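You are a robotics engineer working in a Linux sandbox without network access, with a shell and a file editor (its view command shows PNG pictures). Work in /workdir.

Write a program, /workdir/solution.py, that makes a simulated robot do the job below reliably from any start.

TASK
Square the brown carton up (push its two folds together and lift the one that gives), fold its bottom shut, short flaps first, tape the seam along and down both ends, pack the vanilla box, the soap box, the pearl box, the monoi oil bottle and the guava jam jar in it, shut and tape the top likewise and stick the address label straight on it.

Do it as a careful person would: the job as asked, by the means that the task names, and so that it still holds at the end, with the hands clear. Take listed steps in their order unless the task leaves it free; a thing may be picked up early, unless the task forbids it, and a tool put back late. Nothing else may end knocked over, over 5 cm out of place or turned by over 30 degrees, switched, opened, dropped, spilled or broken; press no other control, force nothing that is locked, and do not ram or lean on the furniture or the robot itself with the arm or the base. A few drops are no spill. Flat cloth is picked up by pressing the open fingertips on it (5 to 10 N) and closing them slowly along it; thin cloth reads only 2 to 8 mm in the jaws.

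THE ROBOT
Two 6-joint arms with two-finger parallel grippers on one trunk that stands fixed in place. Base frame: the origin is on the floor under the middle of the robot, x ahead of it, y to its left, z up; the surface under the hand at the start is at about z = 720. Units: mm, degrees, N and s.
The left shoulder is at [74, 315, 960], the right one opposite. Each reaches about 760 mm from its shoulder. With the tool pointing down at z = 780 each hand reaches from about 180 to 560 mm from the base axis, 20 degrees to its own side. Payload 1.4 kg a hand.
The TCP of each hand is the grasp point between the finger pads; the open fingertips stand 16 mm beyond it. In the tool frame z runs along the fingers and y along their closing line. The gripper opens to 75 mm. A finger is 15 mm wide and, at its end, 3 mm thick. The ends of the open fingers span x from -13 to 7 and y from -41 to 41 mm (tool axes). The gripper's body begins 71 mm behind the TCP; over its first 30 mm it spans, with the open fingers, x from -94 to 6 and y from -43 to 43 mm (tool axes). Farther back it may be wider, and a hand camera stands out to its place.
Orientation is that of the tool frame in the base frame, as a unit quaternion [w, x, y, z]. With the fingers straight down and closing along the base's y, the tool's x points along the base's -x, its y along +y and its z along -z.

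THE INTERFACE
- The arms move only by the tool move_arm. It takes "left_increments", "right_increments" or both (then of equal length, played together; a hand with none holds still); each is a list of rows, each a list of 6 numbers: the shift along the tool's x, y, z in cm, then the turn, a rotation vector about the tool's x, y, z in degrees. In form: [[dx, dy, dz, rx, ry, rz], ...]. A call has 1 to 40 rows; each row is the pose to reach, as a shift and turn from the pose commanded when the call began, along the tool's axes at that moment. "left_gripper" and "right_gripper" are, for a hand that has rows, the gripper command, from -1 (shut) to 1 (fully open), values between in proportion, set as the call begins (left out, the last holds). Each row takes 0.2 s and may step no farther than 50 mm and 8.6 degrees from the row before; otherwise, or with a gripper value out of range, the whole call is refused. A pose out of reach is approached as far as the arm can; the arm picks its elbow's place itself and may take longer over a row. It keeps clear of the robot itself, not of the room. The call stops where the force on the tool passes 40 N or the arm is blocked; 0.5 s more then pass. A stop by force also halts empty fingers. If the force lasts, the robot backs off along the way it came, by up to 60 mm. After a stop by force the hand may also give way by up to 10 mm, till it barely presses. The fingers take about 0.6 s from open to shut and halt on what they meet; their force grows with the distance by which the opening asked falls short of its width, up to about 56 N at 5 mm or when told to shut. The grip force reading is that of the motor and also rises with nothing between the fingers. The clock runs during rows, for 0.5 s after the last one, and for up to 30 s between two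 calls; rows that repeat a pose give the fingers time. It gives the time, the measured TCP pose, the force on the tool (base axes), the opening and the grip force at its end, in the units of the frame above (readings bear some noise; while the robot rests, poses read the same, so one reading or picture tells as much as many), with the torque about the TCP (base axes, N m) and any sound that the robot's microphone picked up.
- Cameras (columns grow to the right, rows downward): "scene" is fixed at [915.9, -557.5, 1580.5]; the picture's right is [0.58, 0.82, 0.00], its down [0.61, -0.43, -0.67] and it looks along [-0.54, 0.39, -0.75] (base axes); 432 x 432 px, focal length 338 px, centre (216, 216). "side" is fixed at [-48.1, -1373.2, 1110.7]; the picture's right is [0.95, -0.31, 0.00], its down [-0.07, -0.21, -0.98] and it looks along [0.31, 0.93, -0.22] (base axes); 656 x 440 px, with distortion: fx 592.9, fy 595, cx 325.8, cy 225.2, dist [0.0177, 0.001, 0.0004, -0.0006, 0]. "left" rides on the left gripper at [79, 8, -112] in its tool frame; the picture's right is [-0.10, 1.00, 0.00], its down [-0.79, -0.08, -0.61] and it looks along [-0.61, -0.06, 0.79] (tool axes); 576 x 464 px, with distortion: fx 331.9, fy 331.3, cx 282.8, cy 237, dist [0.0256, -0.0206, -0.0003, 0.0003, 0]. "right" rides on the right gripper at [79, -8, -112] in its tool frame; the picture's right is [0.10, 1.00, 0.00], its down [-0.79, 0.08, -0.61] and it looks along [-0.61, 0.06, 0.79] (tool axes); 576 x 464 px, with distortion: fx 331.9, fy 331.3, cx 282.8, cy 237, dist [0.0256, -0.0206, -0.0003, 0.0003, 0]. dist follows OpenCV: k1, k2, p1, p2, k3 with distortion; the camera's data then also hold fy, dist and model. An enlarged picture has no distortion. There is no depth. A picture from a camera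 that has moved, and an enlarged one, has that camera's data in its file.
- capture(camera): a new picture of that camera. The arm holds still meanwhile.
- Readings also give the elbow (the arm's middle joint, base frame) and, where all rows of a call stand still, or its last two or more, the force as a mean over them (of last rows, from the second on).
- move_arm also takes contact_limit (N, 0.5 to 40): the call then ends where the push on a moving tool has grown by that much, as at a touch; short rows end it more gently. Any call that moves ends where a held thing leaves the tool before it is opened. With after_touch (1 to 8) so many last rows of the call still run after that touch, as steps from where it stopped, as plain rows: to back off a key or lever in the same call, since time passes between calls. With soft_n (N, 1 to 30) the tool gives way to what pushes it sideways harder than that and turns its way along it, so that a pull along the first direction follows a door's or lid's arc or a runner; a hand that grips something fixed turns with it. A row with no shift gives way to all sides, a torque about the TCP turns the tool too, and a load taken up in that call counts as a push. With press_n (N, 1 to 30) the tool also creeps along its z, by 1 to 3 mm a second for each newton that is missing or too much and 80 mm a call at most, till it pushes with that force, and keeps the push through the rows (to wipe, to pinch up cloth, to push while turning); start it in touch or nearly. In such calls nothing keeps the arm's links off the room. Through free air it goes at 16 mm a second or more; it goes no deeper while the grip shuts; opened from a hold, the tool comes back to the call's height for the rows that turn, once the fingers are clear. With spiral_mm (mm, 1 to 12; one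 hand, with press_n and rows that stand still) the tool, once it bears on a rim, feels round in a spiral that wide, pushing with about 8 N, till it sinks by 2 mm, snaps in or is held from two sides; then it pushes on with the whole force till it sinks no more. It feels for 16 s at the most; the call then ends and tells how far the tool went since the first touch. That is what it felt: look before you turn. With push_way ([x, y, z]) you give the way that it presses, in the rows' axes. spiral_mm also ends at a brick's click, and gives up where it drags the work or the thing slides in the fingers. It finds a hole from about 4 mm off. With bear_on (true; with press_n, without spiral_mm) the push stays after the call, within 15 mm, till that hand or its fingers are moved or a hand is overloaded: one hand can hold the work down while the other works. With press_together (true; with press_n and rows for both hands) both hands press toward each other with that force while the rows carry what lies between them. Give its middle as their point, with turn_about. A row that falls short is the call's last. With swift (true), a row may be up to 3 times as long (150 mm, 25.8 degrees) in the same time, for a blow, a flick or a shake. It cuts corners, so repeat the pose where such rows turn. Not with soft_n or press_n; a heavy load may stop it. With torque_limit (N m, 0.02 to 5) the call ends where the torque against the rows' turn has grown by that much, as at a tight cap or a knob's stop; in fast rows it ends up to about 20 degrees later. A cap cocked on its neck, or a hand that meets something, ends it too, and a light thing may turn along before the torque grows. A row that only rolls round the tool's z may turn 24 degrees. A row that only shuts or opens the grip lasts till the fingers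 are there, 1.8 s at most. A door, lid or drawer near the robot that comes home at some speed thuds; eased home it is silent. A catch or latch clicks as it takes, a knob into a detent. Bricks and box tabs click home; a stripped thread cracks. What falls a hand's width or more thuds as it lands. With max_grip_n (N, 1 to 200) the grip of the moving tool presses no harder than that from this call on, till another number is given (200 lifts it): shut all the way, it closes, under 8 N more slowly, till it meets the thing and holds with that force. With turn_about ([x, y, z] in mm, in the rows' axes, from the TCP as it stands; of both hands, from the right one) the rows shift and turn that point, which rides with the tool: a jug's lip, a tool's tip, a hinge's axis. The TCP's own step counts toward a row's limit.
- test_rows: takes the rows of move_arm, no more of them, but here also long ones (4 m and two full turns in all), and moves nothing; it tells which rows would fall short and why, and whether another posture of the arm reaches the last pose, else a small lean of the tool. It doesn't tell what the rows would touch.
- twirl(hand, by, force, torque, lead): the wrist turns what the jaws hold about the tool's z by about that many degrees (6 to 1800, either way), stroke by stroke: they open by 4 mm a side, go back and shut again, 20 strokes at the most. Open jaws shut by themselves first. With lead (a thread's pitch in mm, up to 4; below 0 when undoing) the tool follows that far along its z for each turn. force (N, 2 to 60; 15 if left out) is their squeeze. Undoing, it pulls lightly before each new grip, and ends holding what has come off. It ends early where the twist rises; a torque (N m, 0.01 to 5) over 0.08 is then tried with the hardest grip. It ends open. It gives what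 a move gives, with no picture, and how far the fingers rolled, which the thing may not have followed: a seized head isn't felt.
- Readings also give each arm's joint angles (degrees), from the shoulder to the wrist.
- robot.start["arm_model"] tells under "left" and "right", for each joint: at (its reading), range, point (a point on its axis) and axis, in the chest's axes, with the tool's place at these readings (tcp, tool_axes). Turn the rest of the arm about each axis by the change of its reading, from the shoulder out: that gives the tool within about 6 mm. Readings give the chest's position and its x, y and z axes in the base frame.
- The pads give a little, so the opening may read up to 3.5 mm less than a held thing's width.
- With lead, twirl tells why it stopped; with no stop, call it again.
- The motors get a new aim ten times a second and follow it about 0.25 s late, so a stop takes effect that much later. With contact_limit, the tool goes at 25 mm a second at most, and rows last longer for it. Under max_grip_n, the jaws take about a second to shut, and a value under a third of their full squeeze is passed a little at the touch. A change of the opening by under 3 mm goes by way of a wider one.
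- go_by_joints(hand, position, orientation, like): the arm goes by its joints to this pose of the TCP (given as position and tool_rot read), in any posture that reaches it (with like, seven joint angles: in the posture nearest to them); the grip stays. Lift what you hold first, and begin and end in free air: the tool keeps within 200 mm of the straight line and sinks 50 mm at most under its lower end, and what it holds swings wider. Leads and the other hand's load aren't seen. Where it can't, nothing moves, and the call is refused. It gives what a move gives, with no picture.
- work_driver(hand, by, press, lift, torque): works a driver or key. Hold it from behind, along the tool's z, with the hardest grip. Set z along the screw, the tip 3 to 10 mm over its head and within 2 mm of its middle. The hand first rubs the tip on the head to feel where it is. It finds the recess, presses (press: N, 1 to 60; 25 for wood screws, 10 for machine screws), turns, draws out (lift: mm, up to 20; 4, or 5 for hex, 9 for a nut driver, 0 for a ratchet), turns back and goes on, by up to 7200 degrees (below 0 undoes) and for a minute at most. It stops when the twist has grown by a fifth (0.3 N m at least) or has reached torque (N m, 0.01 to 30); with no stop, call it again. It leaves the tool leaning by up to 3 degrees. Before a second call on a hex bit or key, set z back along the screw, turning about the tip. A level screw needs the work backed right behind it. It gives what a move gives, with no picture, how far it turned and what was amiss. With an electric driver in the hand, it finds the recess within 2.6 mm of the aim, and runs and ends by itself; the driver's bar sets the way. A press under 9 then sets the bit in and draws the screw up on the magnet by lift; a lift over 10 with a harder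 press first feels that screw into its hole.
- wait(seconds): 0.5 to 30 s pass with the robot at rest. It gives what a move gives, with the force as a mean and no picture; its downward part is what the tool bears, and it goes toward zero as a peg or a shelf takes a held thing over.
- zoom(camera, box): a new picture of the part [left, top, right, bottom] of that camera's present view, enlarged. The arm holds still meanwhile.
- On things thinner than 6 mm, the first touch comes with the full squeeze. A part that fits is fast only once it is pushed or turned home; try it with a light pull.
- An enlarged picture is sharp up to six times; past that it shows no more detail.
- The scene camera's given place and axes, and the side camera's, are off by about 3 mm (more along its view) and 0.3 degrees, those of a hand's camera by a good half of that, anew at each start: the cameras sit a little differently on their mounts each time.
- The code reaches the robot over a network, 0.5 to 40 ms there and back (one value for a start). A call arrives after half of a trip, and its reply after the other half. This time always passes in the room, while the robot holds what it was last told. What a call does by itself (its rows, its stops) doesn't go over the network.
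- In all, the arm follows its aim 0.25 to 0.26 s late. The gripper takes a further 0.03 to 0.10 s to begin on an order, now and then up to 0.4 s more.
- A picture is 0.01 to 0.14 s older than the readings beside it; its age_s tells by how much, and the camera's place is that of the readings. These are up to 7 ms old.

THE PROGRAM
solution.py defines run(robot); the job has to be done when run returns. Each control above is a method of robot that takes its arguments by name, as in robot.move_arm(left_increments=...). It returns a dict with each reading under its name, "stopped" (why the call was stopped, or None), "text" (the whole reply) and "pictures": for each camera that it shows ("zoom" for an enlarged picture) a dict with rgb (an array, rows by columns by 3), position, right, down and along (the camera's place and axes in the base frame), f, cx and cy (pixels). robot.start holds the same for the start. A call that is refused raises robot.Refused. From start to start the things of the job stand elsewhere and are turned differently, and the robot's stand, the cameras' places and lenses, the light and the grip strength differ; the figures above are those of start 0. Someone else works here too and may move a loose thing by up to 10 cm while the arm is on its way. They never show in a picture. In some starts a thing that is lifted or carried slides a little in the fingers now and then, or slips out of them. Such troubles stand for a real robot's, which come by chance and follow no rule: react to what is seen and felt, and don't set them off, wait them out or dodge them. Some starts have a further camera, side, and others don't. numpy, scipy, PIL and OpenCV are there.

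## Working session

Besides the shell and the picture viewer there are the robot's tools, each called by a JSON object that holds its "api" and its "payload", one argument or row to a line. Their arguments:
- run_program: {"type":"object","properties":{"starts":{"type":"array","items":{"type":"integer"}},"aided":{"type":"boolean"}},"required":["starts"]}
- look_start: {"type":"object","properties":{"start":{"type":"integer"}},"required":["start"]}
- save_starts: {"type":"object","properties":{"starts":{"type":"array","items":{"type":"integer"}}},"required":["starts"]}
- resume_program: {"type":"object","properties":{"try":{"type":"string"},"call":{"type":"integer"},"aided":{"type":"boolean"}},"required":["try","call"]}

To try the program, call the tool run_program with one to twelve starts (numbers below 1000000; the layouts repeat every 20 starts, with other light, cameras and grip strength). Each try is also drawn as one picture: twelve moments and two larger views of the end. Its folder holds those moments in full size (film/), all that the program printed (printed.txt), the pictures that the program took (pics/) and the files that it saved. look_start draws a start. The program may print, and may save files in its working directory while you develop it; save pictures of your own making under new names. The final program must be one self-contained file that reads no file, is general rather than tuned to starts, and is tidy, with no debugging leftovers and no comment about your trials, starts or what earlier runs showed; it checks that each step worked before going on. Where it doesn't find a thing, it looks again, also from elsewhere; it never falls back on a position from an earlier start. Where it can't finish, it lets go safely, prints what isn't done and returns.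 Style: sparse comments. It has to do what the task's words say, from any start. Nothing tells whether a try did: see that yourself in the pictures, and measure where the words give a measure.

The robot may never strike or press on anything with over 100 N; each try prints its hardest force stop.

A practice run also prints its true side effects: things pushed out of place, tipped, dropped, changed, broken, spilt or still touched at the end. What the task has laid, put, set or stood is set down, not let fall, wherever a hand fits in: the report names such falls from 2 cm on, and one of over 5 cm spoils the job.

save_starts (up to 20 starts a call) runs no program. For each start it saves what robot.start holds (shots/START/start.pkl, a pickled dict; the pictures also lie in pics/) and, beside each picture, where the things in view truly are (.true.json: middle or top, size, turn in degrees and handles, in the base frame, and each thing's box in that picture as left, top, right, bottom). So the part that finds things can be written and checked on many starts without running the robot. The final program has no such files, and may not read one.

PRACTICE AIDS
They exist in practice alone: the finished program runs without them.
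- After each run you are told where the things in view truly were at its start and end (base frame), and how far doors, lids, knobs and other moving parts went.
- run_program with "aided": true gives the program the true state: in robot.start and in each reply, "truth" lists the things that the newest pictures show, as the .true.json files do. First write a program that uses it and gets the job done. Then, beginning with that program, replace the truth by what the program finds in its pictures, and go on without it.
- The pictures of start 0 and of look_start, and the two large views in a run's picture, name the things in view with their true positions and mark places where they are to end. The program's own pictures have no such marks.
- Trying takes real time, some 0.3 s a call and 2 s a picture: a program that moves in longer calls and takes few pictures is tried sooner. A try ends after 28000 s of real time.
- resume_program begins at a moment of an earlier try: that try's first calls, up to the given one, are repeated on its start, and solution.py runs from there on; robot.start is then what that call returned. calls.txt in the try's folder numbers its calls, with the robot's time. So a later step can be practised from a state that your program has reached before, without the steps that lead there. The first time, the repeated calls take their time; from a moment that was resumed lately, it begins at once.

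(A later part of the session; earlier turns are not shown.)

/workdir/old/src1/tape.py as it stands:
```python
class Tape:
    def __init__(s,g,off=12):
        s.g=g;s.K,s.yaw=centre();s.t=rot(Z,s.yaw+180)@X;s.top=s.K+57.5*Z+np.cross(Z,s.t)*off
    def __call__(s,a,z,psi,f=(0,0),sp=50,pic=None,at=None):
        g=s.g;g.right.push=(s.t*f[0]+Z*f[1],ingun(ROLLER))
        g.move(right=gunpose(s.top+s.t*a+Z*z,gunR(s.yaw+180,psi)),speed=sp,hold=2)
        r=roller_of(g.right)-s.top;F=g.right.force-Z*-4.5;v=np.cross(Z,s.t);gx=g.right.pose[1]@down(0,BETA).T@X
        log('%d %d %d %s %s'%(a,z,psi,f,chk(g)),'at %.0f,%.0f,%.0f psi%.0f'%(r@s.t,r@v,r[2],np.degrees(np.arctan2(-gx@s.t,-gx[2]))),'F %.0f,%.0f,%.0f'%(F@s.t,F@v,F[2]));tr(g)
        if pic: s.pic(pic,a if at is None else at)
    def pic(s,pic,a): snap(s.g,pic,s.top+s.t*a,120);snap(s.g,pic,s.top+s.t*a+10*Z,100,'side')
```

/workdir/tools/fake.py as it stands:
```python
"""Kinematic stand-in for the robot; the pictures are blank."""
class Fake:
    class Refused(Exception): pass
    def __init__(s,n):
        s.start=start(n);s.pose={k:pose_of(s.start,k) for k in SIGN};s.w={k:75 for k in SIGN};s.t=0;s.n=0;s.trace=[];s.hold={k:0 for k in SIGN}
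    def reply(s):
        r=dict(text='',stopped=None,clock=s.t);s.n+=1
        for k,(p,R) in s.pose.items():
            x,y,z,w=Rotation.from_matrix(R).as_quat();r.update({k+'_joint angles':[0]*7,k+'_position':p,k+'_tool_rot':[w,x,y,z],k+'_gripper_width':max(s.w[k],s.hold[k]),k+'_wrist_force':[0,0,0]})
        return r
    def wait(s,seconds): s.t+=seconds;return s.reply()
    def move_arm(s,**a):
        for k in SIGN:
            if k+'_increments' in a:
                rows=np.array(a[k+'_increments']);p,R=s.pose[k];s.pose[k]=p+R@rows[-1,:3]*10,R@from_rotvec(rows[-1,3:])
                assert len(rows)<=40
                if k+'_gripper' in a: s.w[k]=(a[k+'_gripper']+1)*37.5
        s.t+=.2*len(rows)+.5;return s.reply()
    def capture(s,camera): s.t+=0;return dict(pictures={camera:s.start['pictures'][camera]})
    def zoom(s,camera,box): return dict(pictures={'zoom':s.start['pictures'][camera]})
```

```bash
cd /workdir && cat src/tape.py
```

```text
# Shutting the long flaps and taping the seam

ROLLER = vec(141.5, -50.5, 29)
GUN_GRASP = vec(-47, -17, 24)
NOSE_DOWN = np.array([[0, 1, 0], [0, 0, -1], [-1, 0, 0]], float)
WALL = HALF_A + CARD / 2 + 12
# The roller's way: along the seam, above the top, and the gun's lean. Leaning more at the far end, the gun's side
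# plate would meet the edge; leaning less at the near end, its blade cuts the tape.
OVER_END = (145, 72, 24)
FAR_WALL = ((152, 24, 20), (147, -42, 13), (WALL, -42, 13), (WALL, -26, 14), (WALL, -11, 17))
FAR_EDGE = ((142, 4, 22), (134, 20, 26), (116, 20, 28))
NEAR_EDGE = ((-122, 20, 37), (-143, 15, 43), (-144, -11, 48), (-WALL, -11, 48))
NEAR_WALL = ((-WALL, -48, 52),)
CUT = ((-WALL, -48, 44), (-138, -48, 36), (-141, -48, 28))
AWAY = ((-165, -40, 30), (-165, 40, 30))
SEAM_START, HALFWAY, PAST_PIN, SEAM_END = (109, 12, 28), (45, 12, 22), (-62, 12, 32), (-112, 12, 34)
HOLDING = 13
# For the sake of reach, the gun may be skewed and banked a little at the near and the far end
TWISTS = ((0, 0), (5, 0), (0, -7), (5, -7), (9, -7)), ((0, 0), (-5, 0), (-5, 7))


def gun_grasp(place, slant):
    origin, R = standing(place)
    return origin + R @ GUN_GRASP, R @ down(0, slant)


def gun_hold(slant):
    return relative(gun_grasp(0 * X, slant), standing(0 * X))


def roller_pose(carton, hold, twists, a, height, lean):
    (near_skew, near_bank), (far_skew, far_bank) = twists
    skew, bank = np.interp(a, (-120, 120), (near_skew, far_skew)), np.interp(a, (-135, -115, 115, 135), (near_bank, 0, 0, far_bank))
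    return carrying(hold, carton.top(a, 0, height), rz(carton.yaw + skew) @ rx(bank) @ ry(-lean) @ NOSE_DOWN, ROLLER)


def straddle_pose(carton, turn, pitch, height, along=-72):
    """The open fingers, one on each long flap."""
    return tip(carton.top(along, 0, height), down(carton.yaw + turn, pitch), vec(6, 0, 16))


def pin_pose(carton, turn, pitch, height):
    return tip(carton.top(50, 48, height), down(carton.yaw + turn, pitch), CORNER)


def tape_share(views, carton, end):
    """How much of the seam (0) or of the wall at one end (-1, 1) is redder along its middle than beside it; None if it is not seen."""
    spots = [(end * (WALL - 12), -depth) for depth in range(12, 36, 4)] if end else [(a, 0) for a in range(-108, 109, 9)]
    points = np.array([[carton.top(a, b, height) for b in (-9, 9, -42, 42)] for a, height in spots])
    normal, redder = (end * rz(carton.yaw) @ X if end else Z), []
    for view in views:
        if unit(view.p - points[0, 0]) @ normal > 0.2:
            colours = view.at(cv2.GaussianBlur(np.float32(view.rgb), (0, 0), 1.5) + 5, points)
            red = np.log(colours[..., 0] / colours[..., 1])
            redder.append(np.where(view.at(view.clear, points).all(1), red[:, :2].max(1) - red[:, 2:].mean(1), -np.inf))
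    redder = np.max(redder + [np.full(len(spots), -np.inf)], 0)
    seen = np.isfinite(redder)
    return (redder[seen] > 0.035).mean() if seen.mean() > 0.4 else None


class Taper(Folder):
    def plan_roller(self, carton, hold):
        """The gun's twists at both ends, and the room that they leave."""
        def score(rows, twist):
            path = [roller_pose(carton, hold, (twist, twist), *at) for at in rows]
            return self.room({"right": path}, 22, alone=True, held=balls)

        balls = KINDS["tape gun"].balls(hold)
        ends = (SEAM_END,) + NEAR_EDGE[1:3] + NEAR_WALL + CUT[-1:] + AWAY, (OVER_END,) + FAR_WALL[:2] + FAR_EDGE[:1]
        plans = [self.choose(lambda twist: score(rows, twist), twists, enough=22, cost=lambda twist: 0.6 * abs(twist[0]) + abs(twist[1]))
                 for rows, twists in zip(ends, TWISTS)]
        twists = [plan[0][0] for plan in plans]
        return twists, min(room for _, room in plans) - 0.3 * np.abs(twists).sum()

    def plan_slant(self, carton):
        def score(slant):
            yield self.plan_roller(carton, gun_hold(slant))[1]
            yield self.gun_room(carton, slant) + 10

        return self.choose(score, (34, 28, 22, 40), enough=22)

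    def plan_beside(self, carton, pose, width, rows, *ranges):
        """How the left hand is best held on the carton while the gun goes through these rows."""
        def score(*option):
            yield self.room({"left": [pose(carton, *option, 90)]}, width, alone=True) + 10
            yield 2 * self.room_to_push("left", pose(carton, *option, 0), (-HOLDING * Z, TIP))
            yield self.room({"left": [pose(carton, *option, height) for height in (0, 25) for _ in rows], "right": guns * 2},
                            {"left": width, "right": 22}, held=KINDS["tape gun"].balls(hold))

        hold = gun_hold(34)
        twists = self.plan_roller(carton, hold)[0]
        guns = [roller_pose(carton, hold, twists, *at) for at in rows]
        return self.choose(score, *ranges, enough=22)

    def plan_straddle(self, carton):
        return self.plan_beside(carton, straddle_pose, 60, (HALFWAY,), (0, -10, -20, 15, -30), (50, 55, 45))

    def plan_pin(self, carton):
        return self.plan_beside(carton, pin_pose, 0, (PAST_PIN,) + CUT[-1:] + AWAY, (-90, -70, -50), (38, 46, 28))

    def gun_room(self, carton, slant):
        pose = gun_grasp(self.places["tape gun"], slant)
        path = [pose, hover(pose), shifted(pose, 100 * Z)]
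        return self.room({"right": path}, 50, ("carton", "table", "tape gun"), True, [carton.bulk()])

    def tape_room(self, carton):
        carton = carton.moved(flaps=carton.flaps * [[0], [1]] + [[90], [0]])
        yield self.plan_slant(carton)[1]
        yield self.plan_flaps(carton, False)[1] + 8
        yield self.plan_straddle(carton)[1]
        yield self.plan_pin(carton)[1] + 16

    def fold_long(self, side, option, start, weight=0.0):
        """Folds a long flap. The other hand pushes against that, and the carton goes where it yields; or it presses down."""
        carton, other = self.carton, self.arm[OTHER[side]]
        angles = [start] + [angle for angle in (10, 20, 31, 43, 56, 72, 90) if angle > min(start + 5, 80)]
        for before, angle in zip(angles, angles[1:]):
            normal = carton.on_flap(flap_of(carton, side, False), (before + angle) / 2, 0)[1]
            if not weight and before < 50:
                self.carton = slid(carton, b=other.miss @ rz(carton.yaw)[:, 1])
            self.arm[side].push = -6.5 * normal, TIP
            other.push = (3 if weight else 6.5) * normal * vec(1, 1, 0) - weight * Z, TIP
            moved = self.move(**{side: flap_pose(self.carton, side, False, option, angle), other.side: other.aim}, speed=80, hold=1)
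            if not moved or (angle < 60 and (self.arm[side].miss - other.miss * (not weight)) @ normal > 22):
                return False
        return True

    def crease_long(self, first):
        """Folds the long flaps one after the other and holds them; let go, they spring back only halfway."""
        def angle(side):
            return self.carton.flaps[0, flap_of(self.carton, side, False)]

        second = OTHER[first]
        options = self.come_to_flaps(False, {first: 74, second: 35 if angle(second) < 20 else 10})
        folded = self.fold_long(first, options[first], angle(first))
        if folded:
            self.relax(second)
            self.arm[first].push = -12 * Z, TIP
            self.move(**{first: self.arm[first].aim, second: [flap_pose(self.carton, second, False, options[second], angle(second), *at)
                                                              for at in ((35, 14), (74, 14), (74, 0))]}, speed=80)
            folded = self.fold_long(second, options[second], angle(second), 14)
        if folded:
            self.wait(20)
        self.relax()
        way = ((75, 4), (55, 8), (35, 20), (20, 60)) if folded else ((20, 30), (10, 60))
        self.move(**{side: [flap_pose(self.carton, side, False, options[side], at, gap=gap) for at, gap in way] for side in SIGN}, speed=80)
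        self.carton.flaps[0, ::2] = 53 if folded else 15
        self.note_carton(self.carton)
        if not folded:
            self.see_carton("left", "right", loose=(1.5, 25, 4))

    def see_gun(self):
        """Looks how the gun lies in the hand; gives how well that fits."""
        gun = self.right
        gun.held = NOTHING
        view = self.shoot("left")
        gun.hold, quality = find_gun(view, gun.pose, gun.hold)
        gun.held = KINDS["tape gun"].balls(gun.hold)
        return quality

    def fetch_gun(self):
        """Brings the gun to the far end of the seam, before the camera of the left hand; gives its twists."""
        def plan():
            twists, room = self.plan_roller(self.carton, self.right.hold)
            return {"left": straddle_pose(self.carton, -15, 52, 95, -40), "right": roller_pose(self.carton, self.right.hold, twists, *OVER_END)}, room

        for _ in range(8):
            try:
                slant = self.plan_slant(self.carton)[0][0]
                if not self.pick("right", "tape gun", lambda place: gun_grasp(place, slant), 50, 22, 200):
                    if not self.gun_fell:
                        self.gun_rest = self.places["tape gun"]
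                    continue
                room = self.approach(plan, {"left": 75, "right": None}, loose=(1.5, 14, 4))
                if self.see_gun() > 0.2 and self.plan_roller(self.carton, self.right.hold)[1] > min(room, 6) - 8:
                    return self.plan_roller(self.carton, self.right.hold)[0]
                self.put("right", "tape gun", self.gun_rest, 50)
            except Slipped:
                self.gun_fell = True
                self.find_dropped("right", "tape gun")
        raise Trouble("the tape gun does not stay in the hand")

    def shut_long(self, straddle):
        """Presses both long flaps down with the left hand and tells whether they are shut."""
        sprung = self.carton.flaps[0, ::2].min() < 70
        self.go("left", straddle_pose(self.carton, *straddle, 55, -40), speed=80)
        self.settle("left")
        for height, width, weight in ((38, 75, 0), (25, 75, 5), (12, 64, 9), (0, 50, HOLDING)):
            self.left.push = -weight * Z * (sprung or height == 0), TIP
            self.go("left", straddle_pose(self.carton, *straddle, height, -40), width, speed=35, hold=1)
        self.carton.flaps[0] = 90
        return abs(self.left.miss[2] + 2) < 9

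    def tape(self):
        """Runs the tape up the far wall, along the seam and down the near wall, while the left hand keeps the carton still."""
        def roller():
            p, R = gun.pose
            return (p + R @ point - self.carton.top(0, 0, 0)) @ rz(self.carton.yaw)

        def roll(rows, onward=0, weight=0, against=0, left=None):
            gun.push = rz(self.carton.yaw) @ vec(onward, 0, -weight), point
            if self.left.push:
                self.left.push = rz(self.carton.yaw) @ vec(against, 0, -HOLDING), TIP
            self.move((left or self.left.aim) if self.left.push else None,
                      [roller_pose(self.carton, gun.hold, twists, *row) for row in rows], speed=50, turn=20, hold=1)

        gun, twists = self.right, self.fetch_gun()
        point, straddle = gun.hold[0] + gun.hold[1] @ ROLLER, self.plan_straddle(self.carton)[0]
        roll(FAR_WALL[:1])
        self.settle("right")
        if not (self.carton.shutting and self.shut_long(straddle)):
            return
        roll(FAR_WALL[1:3])
        roll(FAR_WALL[2:3], -5, against=3)
        sag = np.clip(FAR_WALL[2][1] - roller()[2], -5, 12)
        roll([(a, height + sag, lean) for a, height, lean in FAR_WALL[3:]], -5, against=3)
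        self.carton = slid(self.carton, np.clip(roller()[0] + 1.5 - WALL, -15, 15))
        for inward in (0, 12, 24):
            roll(FAR_EDGE, -0.5)
            a = FAR_EDGE[-1][0] + np.clip(SEAM_START[0] - roller()[0], -20, 5) - inward
            roll([(a, 18, SEAM_START[2]), (a, *SEAM_START[1:])], -0.5)
            roll([(a, *SEAM_START[1:])], -1, 8)
            if roller()[2] > 1:
                break
        roll([HALFWAY], -1.5, 9, -2, straddle_pose(self.carton, *straddle, 0))
        self.relax("left")
        self.go("left", [straddle_pose(self.carton, *straddle, 20), shifted(straddle_pose(self.carton, *straddle, 50), rz(self.carton.yaw) @ vec(-30, 130, 0))])
        self.home("left")
        roll([PAST_PIN], -1, 8)
        pin = self.plan_pin(self.carton)[0]
        self.travel("left", pin_pose(self.carton, *pin, 45), 0)
        self.go("left", pin_pose(self.carton, *pin, 0), speed=50)
        self.left.push, a = (-HOLDING * Z, TIP), SEAM_END[0] + 14
        for part in (1, 0.8, 0):
            roll([(a, *SEAM_END[1:])], 0, 7)
            a += part * np.clip(SEAM_END[0] - roller()[0], -20, 5)
        roll(NEAR_EDGE)
        roll(NEAR_EDGE[-1:], 5, 0.5, -4)
        roll(NEAR_WALL, 5, 1, -4)
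        roll(CUT, 5.5, 1, -4)
        roll(AWAY)

    def to_taping(self):
        self.bring(self.tape_room, self.edge_range(430, 90), (-140, -110, -170, -80, -200, -50, -230), (5, 0, 10, -5, 15, -10, 20),
                   lift=15 * (self.carton.stance == "legs"), enough=20)

    def taped(self):
        """Whether tape shows along the seam and down both ends."""
        self.home()
        shut, sprung = (self.carton.moved(flaps=np.array([[angle, 90, angle, 90], self.carton.flaps[1]])) for angle in (90, 53))
        self.note_carton(shut)
        self.see_carton(loose=(1.5, 1, 4), others=[sprung])
        carton = self.carton
        if carton.flaps[0, ::2].mean() < 75:
            return False
        views = [self.look("right", carton.top(-70, 0, -20), 330, 0, 22), self.zoom(carton.top(0, 0, -20), 190)]
        shares = [tape_share(views, carton, end) for end in (-1, 0, 1)]
        return all(share is None or share > 0.7 for share in shares)

    def seal(self):
        for first in ("left", "right") * 3:
            if not self.carton.shutting:
                self.crease_long(first)
            if not self.carton.shutting:
                continue
            try:
                self.tape()
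                self.relax()
                self.go("left", shifted(self.left.pose, 60 * Z))
                self.put("right", "tape gun", self.gun_rest, 50)
            except Slipped:
                self.relax()
                self.go("left", shifted(self.left.pose, 60 * Z))
                self.home("left")
                self.gun_fell = True
                self.find_dropped("right", "tape gun")
            if self.taped():
                return
        raise Trouble("the seam is not taped from end to end")
```

```bash
cd /workdir && cat src/pack.py; cat tools/s.sh tools/ed.py
```

```text
# Packing and labelling

FLOOR = TABLE + 6
# For each thing: its place in the carton and how far it leans as it goes in, then the height, width and force of the grip
SLOTS = {
    "vanilla box": ((48, -45, -11), 21, 36, 20),
    "soap box": ((78, 40, 12), 21, 46, 20),
    "pearl box": ((78, -30, -9), 23, 52, 20),
    "monoi oil bottle": ((-2, -45, -8), 60, 36, 30),
    "guava jam jar": ((15, -2, 0), 57, 38, 30),
}


def good_grasp(name, place, pitch, along, skew=0):
    return vec(*place[:2], TABLE + SLOTS[name][1]) + along * rz(place[2]) @ X, down(place[2] + skew, pitch)


def opening(name, skew=0):
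    return 75 if skew else min(SLOTS[name][2] + 24, 75)


def slot_path(carton, name, pitch, along, turn, tilt):
    """From above the flaps down to the thing's place; it enters near the middle and tilted, for the sake of reach."""
    (a, b, lean), height, width, _ = SLOTS[name]
    a, b = a + along, b - height * np.sin(np.radians(lean))
    height += FLOOR - TABLE + width / 2 * np.sin(np.radians(abs(lean)))

    def pose(a, b, up, tilt):
        return carton.floor(a, b, height + up), rz(carton.yaw) @ rx(lean * (up < 100)) @ down(turn, pitch + tilt)

    return [pose(a + 1.2 * tilt, 0, 215, tilt), pose(a + tilt, 0.2 * b, 145, 0.7 * tilt), pose(a + 0.5 * tilt, 0.8 * b, 78, 0.3 * tilt),
            pose(a, b, 20, 0), pose(a, b, 0, 0)]


def gapes(view, carton):
    """Whether the carton is open at the top, where a shut one is evenly bright."""
    points = np.array([carton.top(a, b, FLAP) for a in range(-105, 106, 15) for b in (-70, -55, -40, 40, 55, 70)])
    light = view.at(cv2.GaussianBlur(np.float32(view.rgb), (0, 0), 2), points).sum(1)[view.at(view.clear, points) > 0]
    return len(light) < 20 or np.percentile(light, 15) < 0.62 * np.percentile(light, 85)


def label_grasp(place, turn, roll, inward=12, up=1.0):
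    return tip(vec(*place[:2], TABLE + 75 + up) + rz(place[2]) @ X * (inward - 57), down(place[2] + turn, 60) @ rz(roll))


# The label hangs from the fingers: its far end touches first, then it is bowed down. Along, height and pitch.
LAYING = ((-25, 110, 62), (-25, 80, 62), (-25, 66, 62), (-32, 55, 62), (-42, 42, 62), (-50, 26, 60), (-54, 16, 56))
LEAVING = ((-62, 15, 56), (-70, 16, 56), (-80, 18, 56), (-105, 22, 56))
LABEL_B = 37


def label_pose(carton, turn, roll, a, height, pitch):
    return tip(carton.top(a, LABEL_B, height), down(carton.yaw + turn, pitch) @ rz(roll), TIP * X)


def dab_pose(carton, way, lean, turn, height, a=28, b=LABEL_B):
    return touching(carton.top(a, b, height), leaning(carton.yaw + way, lean) @ down(carton.yaw + turn), Z)


class Packer(Taper):
    def plan_pick(self, side, name, *grip):
        """The heading from which the thing is best gripped so, and the room that leaves."""
        def score(yaw):
            pose = good_grasp(name, vec(*place[:2], yaw), *grip)
            return self.room({side: [pose, hover(pose), shifted(pose, 70 * Z)]}, opening(name, *grip[2:]), ("table", name), True)

        place, period = self.places[name], KINDS[name].period
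        return self.choose(score, place[2] + np.arange(0, 360, period) if period else heading(place - base(side)) + vec(0, 25, -25, 50, -50, 75, -75))

    def plan_slot(self, carton, side, name, pitch, along):
        panels = carton.blocks()[:8]

        def score(turn, tilt):
            return self.room({side: slot_path(carton, name, pitch, along, turn, tilt)}, SLOTS[name][2] + 8, alone=True, also=panels) + 8

        return self.choose(score, (0,), (0, 12, 24), cost=lambda turn, tilt: 0.1 * tilt)

    def grips(self, name):
        """The pitches and the shifts along the thing with which it may be gripped."""
        if name == "vanilla box":
            return (30, 38, 46), (0, 12)
        return ((40, 34, 46), (-6, -14)) if KINDS[name].period else ((4, 10, -2), (0,))

    def slot_room(self, carton, side, *names):
        for name in names:
            yield self.choose(lambda *grip: self.plan_slot(carton, side, name, *grip)[1], *self.grips(name))[1]

    def plan_pack(self, side, name):
        def score(*grip):
            yield self.plan_pick(side, name, *grip)[1]
            yield self.plan_slot(self.carton, side, name, *grip)[1]

        return self.choose(score, *self.grips(name))

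    def take_good(self, side, name, grip):
        self.places[name][2] = self.plan_pick(side, name, *grip)[0][0]
        return self.pick(side, name, lambda place: good_grasp(name, place, *grip), opening(name, *grip[2:]), *SLOTS[name][2:])

    def restage(self, side, name):
        """Moves a thing to where it can be gripped as its place in the carton needs; closing jaws turn what lies askew."""
        def score(x, y, turn):
            self.places[name] = place = vec(x, y, heading(vec(x, y, 0) - base(side)) + turn)
            pose = good_grasp(name, place, *grip[:2])
            yield self.distance(placed(KINDS[name].filling, *standing(place)), (name,)) - 10
            yield self.room({side: [pose, shifted(pose, 100 * Z)]}, 70, ("table", name), True)
            yield self.plan_pack(side, name)[1]

        start, long = self.places[name], KINDS[name].size[0] > 100
        grip = self.choose(lambda *grip: self.plan_pick(side, name, *grip)[1], (10, 20, 30, 40, 47), (0, -25, 25, -45)[:4 * long or 1], (0, -15, 15, -30, 30)[:5 * long or 1],
                           cost=lambda pitch, along, skew: 0.1 * (pitch + abs(along) + 2 * abs(skew)))[0]
        next(score(*self.choose(score, self.edge + vec(45, 80, 120, 160, 200, 250), SIGN[side] * vec(330, 280, 380, 430, 230, 480, 530, 180), (0, 30, -30))[0]))
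        place, self.places[name] = self.places[name], start
        if self.take_good(side, name, grip):
            self.put(side, name, place, opening(name))
            return True

    def stow(self, side, name, grip):
        def plan():
            option = self.plan_slot(self.carton, side, name, *grip)[0]
            return {side: slot_path(self.carton, name, *grip, *option)[0]}, option

        option = self.approach(plan, None)
        path = slot_path(self.carton, name, *grip, *option)
        self.go(side, path[0])
        self.settle(side)
        self.go(side, path[1:4], speed=80)
        self.lower(side, path[4], SLOTS[name][2] + 8)
        self.go(side, path[3::-1], speed=100)

    def pack(self, side, name):
        staged = 0
        for _ in range(10):
            grip, room = self.plan_pack(side, name)
            try:
                if room < 3 - 4 * staged:
                    staged += bool(self.restage(side, name))
                elif self.take_good(side, name, grip):
                    return self.stow(side, name, grip)
            except Slipped:
                self.find_dropped(side, name)
        raise Trouble("the %s is not packed" % name)

    def turn_over(self):
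        for _ in range(3):
            self.turn_carton(OVER, lambda carton: self.slot_room(carton, "right", "vanilla box"),
                             self.edge_range(400, 110), (-40, 0, -80, 40), (0, 10, -10))
            self.carton.flaps[1] = 90
            self.see_carton(loose=(1.5, 8, 1))
            if gapes(self.zoom(self.carton.centre, 290), self.carton):
                return
            self.note_carton(self.carton.moved(stance="legs", flaps=self.carton.flaps[::-1]))
        raise Trouble("the carton does not turn over")

    def pack_all(self):
        """The right hand puts the vanilla box at the far end; the carton is then turned about for the left hand."""
        names = list(SLOTS)
        for side, some, yaw in (("right", names[:1], 0), ("left", names[1:], -180)):
            s = SIGN[side]
            self.note_carton(self.carton.facing(yaw))
            self.bring(lambda carton: self.slot_room(carton, side, *some[::-1]),
                       self.edge_range(400, 100), s * vec(100, 60, 140, 20, -20, 180), -s * vec(30, 20, 40, 10, 50), lift=0)
            for name in some:
                self.pack(side, name)

    def to_short(self):
        self.bring(self.short_room, self.edge_range(400, 95), (0, 30, -30, 60, -60), (-90, -80, -100), lift=0)

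    def plan_dab(self, carton, turn, roll):
        lefts = [label_pose(carton, turn, roll, *at) for at in (LAYING[-1], LEAVING[-1])]
        ranges = (90, 120, 60), (36,), (60, 30, 90)
        return self.choose(lambda *option: self.room({"left": lefts, "right": [dab_pose(carton, *option, h) for h in (0, 0)]}, {"left": 10, "right": 0}) - 10,
                           *ranges, enough=10)

    def plan_label(self, carton):
        def score(turn, roll):
            grasp = label_grasp(self.places["label"], turn, roll)
            yield self.room({"left": [grasp, hover(grasp), shifted(grasp, 120 * Z)]}, 22, ("label", "table", "carton"), True, [carton.bulk()])
            yield self.room({"left": [label_pose(carton, turn, roll, *at) for at in LAYING[::3] + LEAVING[-1:]]}, 10, alone=True)
            yield self.plan_dab(carton, turn, roll)[1]

        return self.choose(score, (0, -12, 12), (90, -90), enough=10, cost=lambda turn, roll: 0.3 * abs(turn) + (roll < 0))

    def to_label(self):
        self.note_carton(self.carton.facing(0))
        if self.plan_label(self.carton)[1] < 5:
            self.turn_carton(SLIDE, lambda carton: [self.plan_label(carton.moved(flaps=self.carton.flaps))[1] + 3],
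                             self.edge_range(430, 110), (40, 0, 80, -40, 120), (-15, -5, -25, 5))
            self.carton.flaps[:] = 90
            self.see_carton(loose=(1, 1, 1))

    def take_label(self):
        for _ in range(4):
            turn, roll = self.plan_label(self.carton)[0]
            self.arrive({"left": hover(label_grasp(self.places["label"], turn, roll))}, 22)
            if self.see_thing("left", "label"):
                break
        place = self.places["label"]
        self.go("left", label_grasp(place, turn, roll, -15, 4), speed=80)
        self.settle("left")
        self.go("left", label_grasp(place, turn, roll), speed=40)
        self.settle("left")
        self.grip("left", 0, 30)
        self.go("left", [label_grasp(place, turn, roll, *at) for at in ((9, 16), (2, 41), (-18, 120))], speed=35)
        self.left.held = beads((0, 0, 10), vec(80, 0, -67) @ down(0, 60) @ rz(roll), 30)
        return turn, roll

    def lay_label(self, turn, roll):
        """Lays the label on a long flap; the right hand holds it there while the left draws out of the glue."""
        self.approach(lambda: ({"left": label_pose(self.carton, turn, roll, *LAYING[0])}, None), None, loose=(1, 1, 1))
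        carton = self.carton
        self.go("left", label_pose(carton, turn, roll, *LAYING[1]))
        self.settle("left")
        self.go("left", [label_pose(carton, turn, roll, *at) for at in LAYING[2:]], speed=30, hold=1)
        self.left.held = NOTHING
        dab = self.plan_dab(carton, turn, roll)[0]
        self.travel("right", dab_pose(carton, *dab, 45, b=-20), 0)
        self.go("right", [dab_pose(carton, *dab, 35), dab_pose(carton, *dab, 12)], speed=80)
        self.settle("right")
        self.right.push = -8 * Z, TIP
        self.go("right", dab_pose(carton, *dab, 0), speed=30, hold=2)
        self.grip("left", 10)
        self.go("left", [label_pose(carton, turn, roll, *at) for at in LEAVING], speed=20)
        self.go("left", shifted(self.left.aim, rz(carton.yaw) @ vec(-10, 60, 50)))
        self.home("left")
        self.relax()
        self.go("right", dab_pose(carton, *dab, 70))
        self.home("right")

    def press_label(self, place):
        def pose(option, height, along):
            return dab_pose(self.carton, *option, height, a + along, b)

        a, b, _ = (place - self.carton.place) * [1, 1, 0] @ rz(self.carton.yaw)
        option = self.choose(lambda *option: self.room({"right": [pose(option, height, along) for height in (0, 45) for along in (-48, 48)]}, alone=True),
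                             (90, 60, 30), (36,), (60, 30, 90))[0]
        self.travel("right", pose(option, 45, 48), 0)
        for along in np.linspace(48, -48, 6):
            self.go("right", pose(option, 12, along), speed=80)
            self.right.push = -6 * Z, TIP
            self.go("right", pose(option, 0, along), speed=30, hold=2)
            self.relax()
            self.go("right", pose(option, 15, along))
        self.go("right", pose(option, 70, -48))
        self.home()

    def label(self):
        for _ in range(3):
            self.lay_label(*self.take_label())
            middle = self.carton.top(0, LABEL_B, 0)
            views = [self.zoom(middle, 170), self.look("left", middle, 300, 0, -10)]
            self.home()
            place, quality = find(views, "label", (*middle[:2], self.carton.yaw), (60, 60, 180), middle[2] - 75)
            if quality > FOUND:
                self.press_label(place)
                if abs(wrap(place[2] - self.carton.yaw, 90)) > 10:
                    raise Trouble("the label is askew")
                return
        raise Trouble("the label is not on the carton")

    def give_up(self):
        """Takes the hands off the work, puts back what they hold and clears them away."""
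        self.relax()
        for side, arm in self.arm.items():
            self.go(side, shifted(arm.pose, 50 * Z), None if arm.load else max(arm.width, 30), speed=60)
        for side, arm in self.arm.items():
            if arm.load:
                self.put(side, arm.thing, self.gun_rest if arm.thing == "tape gun" else self.places[arm.thing], 75)
        self.home()
#!/bin/bash
# s.sh RUN: one line per start with the checkpoint times, stops and odd sightings
cd /workdir; for d in runs/$1*; do echo "${d#runs/}: $(grep '== ck' $d/log.txt | awk '{printf "%s:%s/%s ",substr($2,3),$4,substr($5,2)}') $(tail -2 $d/log.txt | grep -i 'error\|trouble' | cut -c1-90)"; grep -n '  ! ' $d/log.txt | grep -v "heard: *\(rip\|snap\)" | cut -c1-${2:-170} | head -${3:-4}; grep -n 'SAW.*off \(inf\|[0-9][0-9][0-9]\|[1-9][0-9]\)\b' $d/log.txt | cut -c1-130 | head -${3:-4}; done
def sub(f,a,b,n=1):
    f='/workdir/src/'+f+'.py';s=open(f).read(); assert a in s,(f,a); open(f,'w').write(s.replace(a,b,n))
def cut(f,a,b,new=''):
    """replace from a up to (not including) b"""
    f='/workdir/src/'+f+'.py';s=open(f).read(); i=s.index(a); j=s.index(b,i+1) if b else len(s); open(f,'w').write(s[:i]+new+s[j:])
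```

```bash
cd /workdir && grep -h '  ! ' runs/06*/log.txt | grep -v "heard: *\(rip\|snap\)" | sed 's/^  ! [0-9.]* //' | sed 's/[0-9]\+/N/g' | sort | uniq -c | sort -rn | head -30; ls runs | tail -12; ls runs/066*; grep -h "would fall" -r runs/06[56]*/log.txt runs/06[56]*/printed.txt | head -5 | cut -c1-600
```

```text
      4 ['stopped in row N (right hand): the force on the tool passed its limit at N N (the readings are from after the stop); the commanded pose is now the measured one']
      3 ['stopped in row N (right hand): the arm was blocked (hand on something outside); the commanded pose is now the measured one']
      3 ['stopped in row N (left hand): the arm was blocked (hand on something outside); the commanded pose is now the measured one']
      3 ['right hand out of reach, approached as far as the arm can: row N (row N: joint N at its end (N is at the shoulder); short by N.N mm and N.N degrees)']
      2 ['stopped in row N (right hand): the force on the tool passed its limit at N N (the readings are from after the stop); the commanded pose is now the measured on']
      2 ['right hand out of reach, approached as far as the arm can: row N (row N: the arm is stretched; short by N.N mm and N.N degrees)']
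      1 ['the left forearm leant on something, up to N N', 'stopped in row N (left hand): the arm was blocked (forearm on something outside); the commanded pose is now the measured one']
      1 ["right hand out of reach, approached as far as the arm can: row N (row N: the arm would meet the robot's body; short by N.N mm and N.N degrees)"]
      1 ["right hand out of reach, approached as far as the arm can: row N (row N: the arm can't take that pose from this posture; short by N.N mm and N.N degrees)"]
063_start22
063_start24
063_start25
063_start29
064_start21
064_start23
064_start24
064_start27
064_start29
064_start31
065_start1
066_start1
calls.txt
film
film.png
guard.pkz
log.txt
pics
printed.txt
solution.py
left hand would fall short: row 22, 23, 24, 25, 26, 27, 28, 29, 30, 31, 32, 33, 34, 35, 36, 37, 38 (row 22: the arm would meet the robot's body; short by 4.0 mm and 0.0 degrees; another posture of the arm reaches the last pose)
['stopped', 'text', 'left hand would fall short', 'truth', 'pictures']
335 -70 28 45 row 21 gap [4.9 4.3 3.7] ball 50 left hand would fall short: row 22, 23, 24, 25, 26, 27, 28, 29, 30, 31, 32, 33, 34, 35, 36, 37, 38 (row 22: the arm would meet the robot's body; short
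335 -70 13 50 row 9 gap [-4.1 -5.5 -6.1] ball 50 left hand would fall short: row 10, 11, 12, 13, 14, 15, 16, 17, 18, 19, 20, 21, 22, 23, 24, 25, 26, 27, 28, 29, 30, 31, 32, 33, 34, 35, 36, 37, 38 (ro
345 -70 -5 55 row 13 gap [-2.1 -2.7 -3.3] ball 50 left hand would fall short: row 14, 15, 16, 17, 18, 19, 20, 21, 22, 23, 24, 25, 26, 27, 28, 29, 30, 31, 32, 33, 34, 35, 36, 37, 38 (row 14: the arm wo
```

```bash
cd /workdir && cat tools/t20.py tools/t21.py; cat /tmp/e1.py; cat runs/066*/log.txt | cut -c1-400 | head -40
```

```text
"""offline feasibility: t20.py layouts [verbose]"""
exec(open('tools/common.py').read());exec(open('tools/fake.py').read())
import traceback
KN=pickle.load(open('tools/known.pkl','rb')) if os.path.exists('tools/known.pkl') else {}
V=len(sys.argv)>2
gapes=lambda *a:True
class G(Packer):
    def take(s,r):
        Packer.take(s,r)
        for a in s.arm.values():a.q=a.motor(*a.aim)+BACKLASH*a.lag
        return r
    def see_carton(s,*a,**k): s.note_carton(s.carton);return 0
    def see_thing(s,*a): return True
    def see_gun(s,*a): return 1
    def taped(s): s.home();return True
    def shoot(s,*a): pass
    def label(s): s.lay_label(*s.take_label());s.press_label(np.r_[s.carton.top(15,40,0)[:2],0])
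    def zoom(s,*a): pass
    def grip(s,side,w,f=200):
        s.robot.hold[side]=s.expect if w==0 else 0;s.expect=3
        return Packer.grip(s,side,w,f)
    def pick(s,side,name,plan,opening,width,force): s.expect=width;return Packer.pick(s,side,name,plan,opening,width,force)
    def drag(s,place,lift): s.out.append('drag'+I(place)+':%d'%s.plan_drag(place)[1]);Packer.drag(s,place,lift)
    def slide_flat(s,*a): s.out.append('slide'+I(a));Packer.slide_flat(s,*a)
    def restage(s,*a): Packer.restage(s,*a);s.out.append('restage '+a[1][:4]+I(s.places[a[1]]));return True
    def choose(s,*a,**k):
        s.depth+=1;r=Packer.choose(s,*a,**k);s.depth-=1
        if s.depth==0 and (V or r[1]<5) and not any(f.name in('short_room','slot_room','tape_room','plan_turn') for f in traceback.extract_stack()):
            t='%s%s:%d'%(traceback.extract_stack()[-2].name.replace('plan_',''),'('+','.join(x[0] if isinstance(x,str) else str(x).replace(' ','') if isinstance(x,tuple) else '%d'%x for x in r[0])+')',r[1])
            if t not in s.out and (V or traceback.extract_stack()[-3].name not in('short_room','slot_room','<lambda>','<genexpr>','make_room')):s.out.append(t)
        return r
    def move(s,left=None,right=None,**k):
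        r=Packer.move(s,left,right,**k)
        for n,p in(('left',left),('right',right)):
            if p is not None:
                m=s.arm[n].margin(*stack(p if isinstance(p,list) else [p])).min()
                if m<0:s.out.append('REACH %s %s %d'%([f.name for f in traceback.extract_stack() if f.name not in('go','move')][-1],n[0],m))
        who=[f.name for f in traceback.extract_stack() if f.name not in('go','move')][-1]
        for n,p in(('left',left),('right',right)):
            if p is not None:
                d=block_gap(s.arm[n].balls(s.arm[n].told)[6:],s.blocks['robot'])
                if d<2:s.out.append('BODY %s %s %d'%(who,n[0],d))
        g=gap(s.left.balls(s.left.told),s.right.balls(s.right.told))
        if g<25:s.out.append('CGAP %s %d'%(who,g))
        g=gap(s.left.balls(s.left.aim),s.right.balls(s.right.aim))
        if g<33:s.out.append('GAP %s %d'%([f.name for f in traceback.extract_stack() if f.name not in('go','move')][-1],g))
        return r
def I(v): return ','.join('%d'%round(x) for x in np.ravel(v))
def setup(n):
    g=G(Fake(n));g.depth=0;g.expect=3;g.out=[];T=truth(n);v=g.masked(g.scene)
    g.edge=table_edge(v);g.note_carton(Carton(flat(T)))
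    k=KN.get(n,{})
    g.blocks['poster']=k.get('poster') or poster_blocks(poster_foot([v],vec(g.edge+390,g.carton.floor(0,-60,0)[1],0)))
    for name in KINDS:
        p=k.get(name,trueplace(T,name))
        if p is None:
            p,q=find([v],name,vec(g.edge+210,g.carton.floor(0,-60,0)[1]+(370 if name not in('tape gun','vanilla box') else -400),0),(220,260,180));g.out.append('?'+name[:4]+I(p)+' %.2f'%q)
        g.note(name,p)
    g.gun_rest=g.places["tape gun"];g.home();return g
if __name__=='__main__':
  for n in eval(sys.argv[1]):
    g=setup(n);t0=time.time();print('#',n,'edge %d'%g.edge,I(g.carton.place),*g.out)
    for st in STEPS[1:]:
        g.out=[];t=time.time()
        try: getattr(g,st)()
        except Trouble as e: print('  ',st,'TROUBLE',e,*g.out);break
        if V or g.out or time.time()-t>20: print('  ',st,I(g.carton.place),'cpu%d'%(time.time()-t),*g.out)
    print('   t%d calls %d cpu %d'%(g.robot.t,g.robot.n,time.time()-t0),flush=True)
import sys;sys.argv=sys.argv[:1];__name__='x';exec(open('tools/t20.py').read())
g=setup(0)
def show(side,path):
    for p in path:
        q,sp=g.arm[side].joints(*p);print(side[0],I(p[0]),'q',I(q),'spare %.0f'%sp,'m %.0f'%g.arm[side].margin(*p))
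def part(i,nh=0):
    for n,k in(('upper',6),('fore',7),('wrist',4),('motor',2),('palm',len(PALM)-1),('cam',1),('finger',2*len(FINGER))):
        if i<k:return n+str(i)
        i-=k
    return 'held'
def why(s,paths,width=0,skip=("carton","table"),alone=False,also=(),held=NOTHING):
    out=[]
    for side,path in paths.items():
        P=stack(path);m=s.arm[side].margin(*P);k=m.argmin();q,sp=s.arm[side].joints(*path[k]);out.append((2.5*m[k],'reach %s#%d q%s sp%d'%(side[0],k,I(q),sp)))
        B=s.arm[side].balls(P,each(width,side),held if side==list(paths)[-1] else NOTHING)
        named=[(n,b) for n,bs in s.blocks.items() if n not in skip for b in bs]+[('also%d'%i,b) for i,b in enumerate(also)]
        for n,b in named:
            d=block_gap(B[:,6:,None,:],[b]);k,i=np.unravel_index(d.argmin(),d.shape);out.append((d.min(),'%s %s#%d %s'%(n,side[0],k,part(i+6))))
        d=B[:,6:19+len(PALM),2]-B[:,6:19+len(PALM),3]-TABLE;out.append((d.min(),'table'))
    return ' | '.join('%d %s'%o for o in sorted(out)[:3])
def restore(run,k):
    import types
    sys.modules['sol']=M=types.ModuleType('sol')
    for n in ('Arm','Carton','View'):setattr(M,n,globals()[n])
    st,now,T=load('/workdir/runs/%s/ck%02d.pkz'%(run,k));h=setup(int(run.split('start')[1])%20);h.__dict__.update(st);h.T=T
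    for s,a in h.arm.items():h.robot.pose[s]=a.told
    return h
def rows_for(arm, path):
    p0, R0 = arm.told
    return [np.r_[R0.T @ (p - p0) / 10, rotvec(R0.T @ R)].tolist() for p, R in path]
def run(robot):
    g = Packer(Counted(robot)); g.blocks["unknown"] = [(vec(500, 0, TABLE + 10), np.eye(3), vec(400, 700, 12))]
    g.home(); L, Rr = g.left, g.right
    g.travel('left', (vec(330, 60, 980), down(10, 45)), 50)
    dice = np.random.default_rng(1); data = []
    for n in range(150):
        R = down(dice.uniform(-35, 35), dice.uniform(25, 60)) @ rz(dice.choice([0, 0, 0, 30, -30]))
        t = np.radians(dice.choice([0, 90, dice.uniform(0, 90), dice.uniform(0, 90)])); d = vec(np.cos(t), 0, np.sin(t))
        edge = vec(150 - 25 * (t > 1.5), dice.uniform(-150, 60), 860 - 25 * (t == 0))
        path = [tip(edge + d * (60 - 1.5 * k), R, vec(85, 0, -122)) for k in range(39)]
        r = robot.test_rows(left_increments=rows_for(L, [shifted(path[0], 60 * Z)] + path))
        m = re.search(r"row (\d+): the arm would meet the robot's body", r['text'])
        if m and int(m.group(1)) > 2: data.append((path[int(m.group(1)) - 3], path[int(m.group(1)) - 2]))
    keep('guard', data); log(len(data))
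    top = tip(vec(335, -70, 900), down(13, 50))
    for label, zs in (('down', [-15, -30, -45, -60, -75, -90, -105, -120, -120]), ('there and back', [-30, -60, -90, -120, -120, -90, -60, -30, -10, -10])):
        L.unsure = Rr.unsure = True
        g.travel('left', top, 50); g.travel('right', (vec(330, -430, 1000), down(0, 10))); g.settle('left', 'right')
        l0, r0 = L.pose[0], Rr.pose[0]
        r = g.take(robot.move_arm(left_increments=rows_for(L, [shifted(L.told, z * Z) for z in zs]),
                           right_increments=rows_for(Rr, [shifted(Rr.told, -10 * (k + 1) * Y) for k in range(len(zs))])))
        log(label, [l for l in r['text'].split('\n') if 'reach' in l or 'clock' in l], L.pose[0] - l0, Rr.pose[0] - r0, r['stopped'])
        r = g.take(robot.move_arm(left_increments=[[0] * 6] * 2, right_increments=[[0] * 6] * 2))
        log('  still', [l for l in r['text'].split('\n') if 'reach' in l or 'clock' in l], L.pose[0] - l0, Rr.pose[0] - r0)
        r = g.take(robot.move_arm(left_increments=rows_for(L, [shifted(L.told, 40 * Z)] * 2), right_increments=rows_for(Rr, [shifted(Rr.told, -20 * Y)] * 2)))
        log('  up 40', [l for l in r['text'].split('\n') if 'reach' in l or 'clock' in l], L.pose[0] - l0, Rr.pose[0] - r0)
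m1 t1 home/travel l e0,0,0 F0,0,0  
m2 t4 home/travel r e-1,1,-1 F2,-1,0  
m3 t7 travel l e4,-1,-3 F-1,1,1  
143
m5 t15 travel l e0,-1,2 F-1,4,-1  
m7 t17 travel r e1,-1,-1 F-4,2,-1  
m8 t18 settle l e0,-1,-1 F0,0,1  
m9 t19 settle r e-2,1,-1 F-1,0,-2  
down ['clock: 20.4', "left hand out of reach, approached as far as the arm can: row 3 (row 3: the arm would meet the robot's body; short by 4.0 mm and 0.0 degrees)"] [ -1.3   1.3 -40.1] [ -3.5 -27.9   2.5] None
  still ['clock: 21.3'] [ -1.2   1.4 -40.1] [ -3.5 -27.9   2.5]
  up 40 ['clock: 22.3'] [ -3.    6.5 -22.3] [ -4.9 -48.5   3.1]
m11 t23 travel l e0,1,-5 F0,0,-1  
m13 t25 travel r e-1,0,1 F2,-2,1  
m14 t26 settle l e0,0,0 F1,-5,0  
there and back ['clock: 27.2', "left hand out of reach, approached as far as the arm can: row 2 (row 2: the arm would meet the robot's body; short by 6.0 mm and 0.0 degrees)"] [ -0.9  -2.4 -41. ] [ -2.2 -16.9   0.4] None
  still ['clock: 28.1'] [ -0.9  -2.2 -41.1] [ -2.2 -17.    0.5]
  up 40 ['clock: 29.1'] [ -2.5   3.1 -22.9] [ -1.7 -40.2  -0.3]
```

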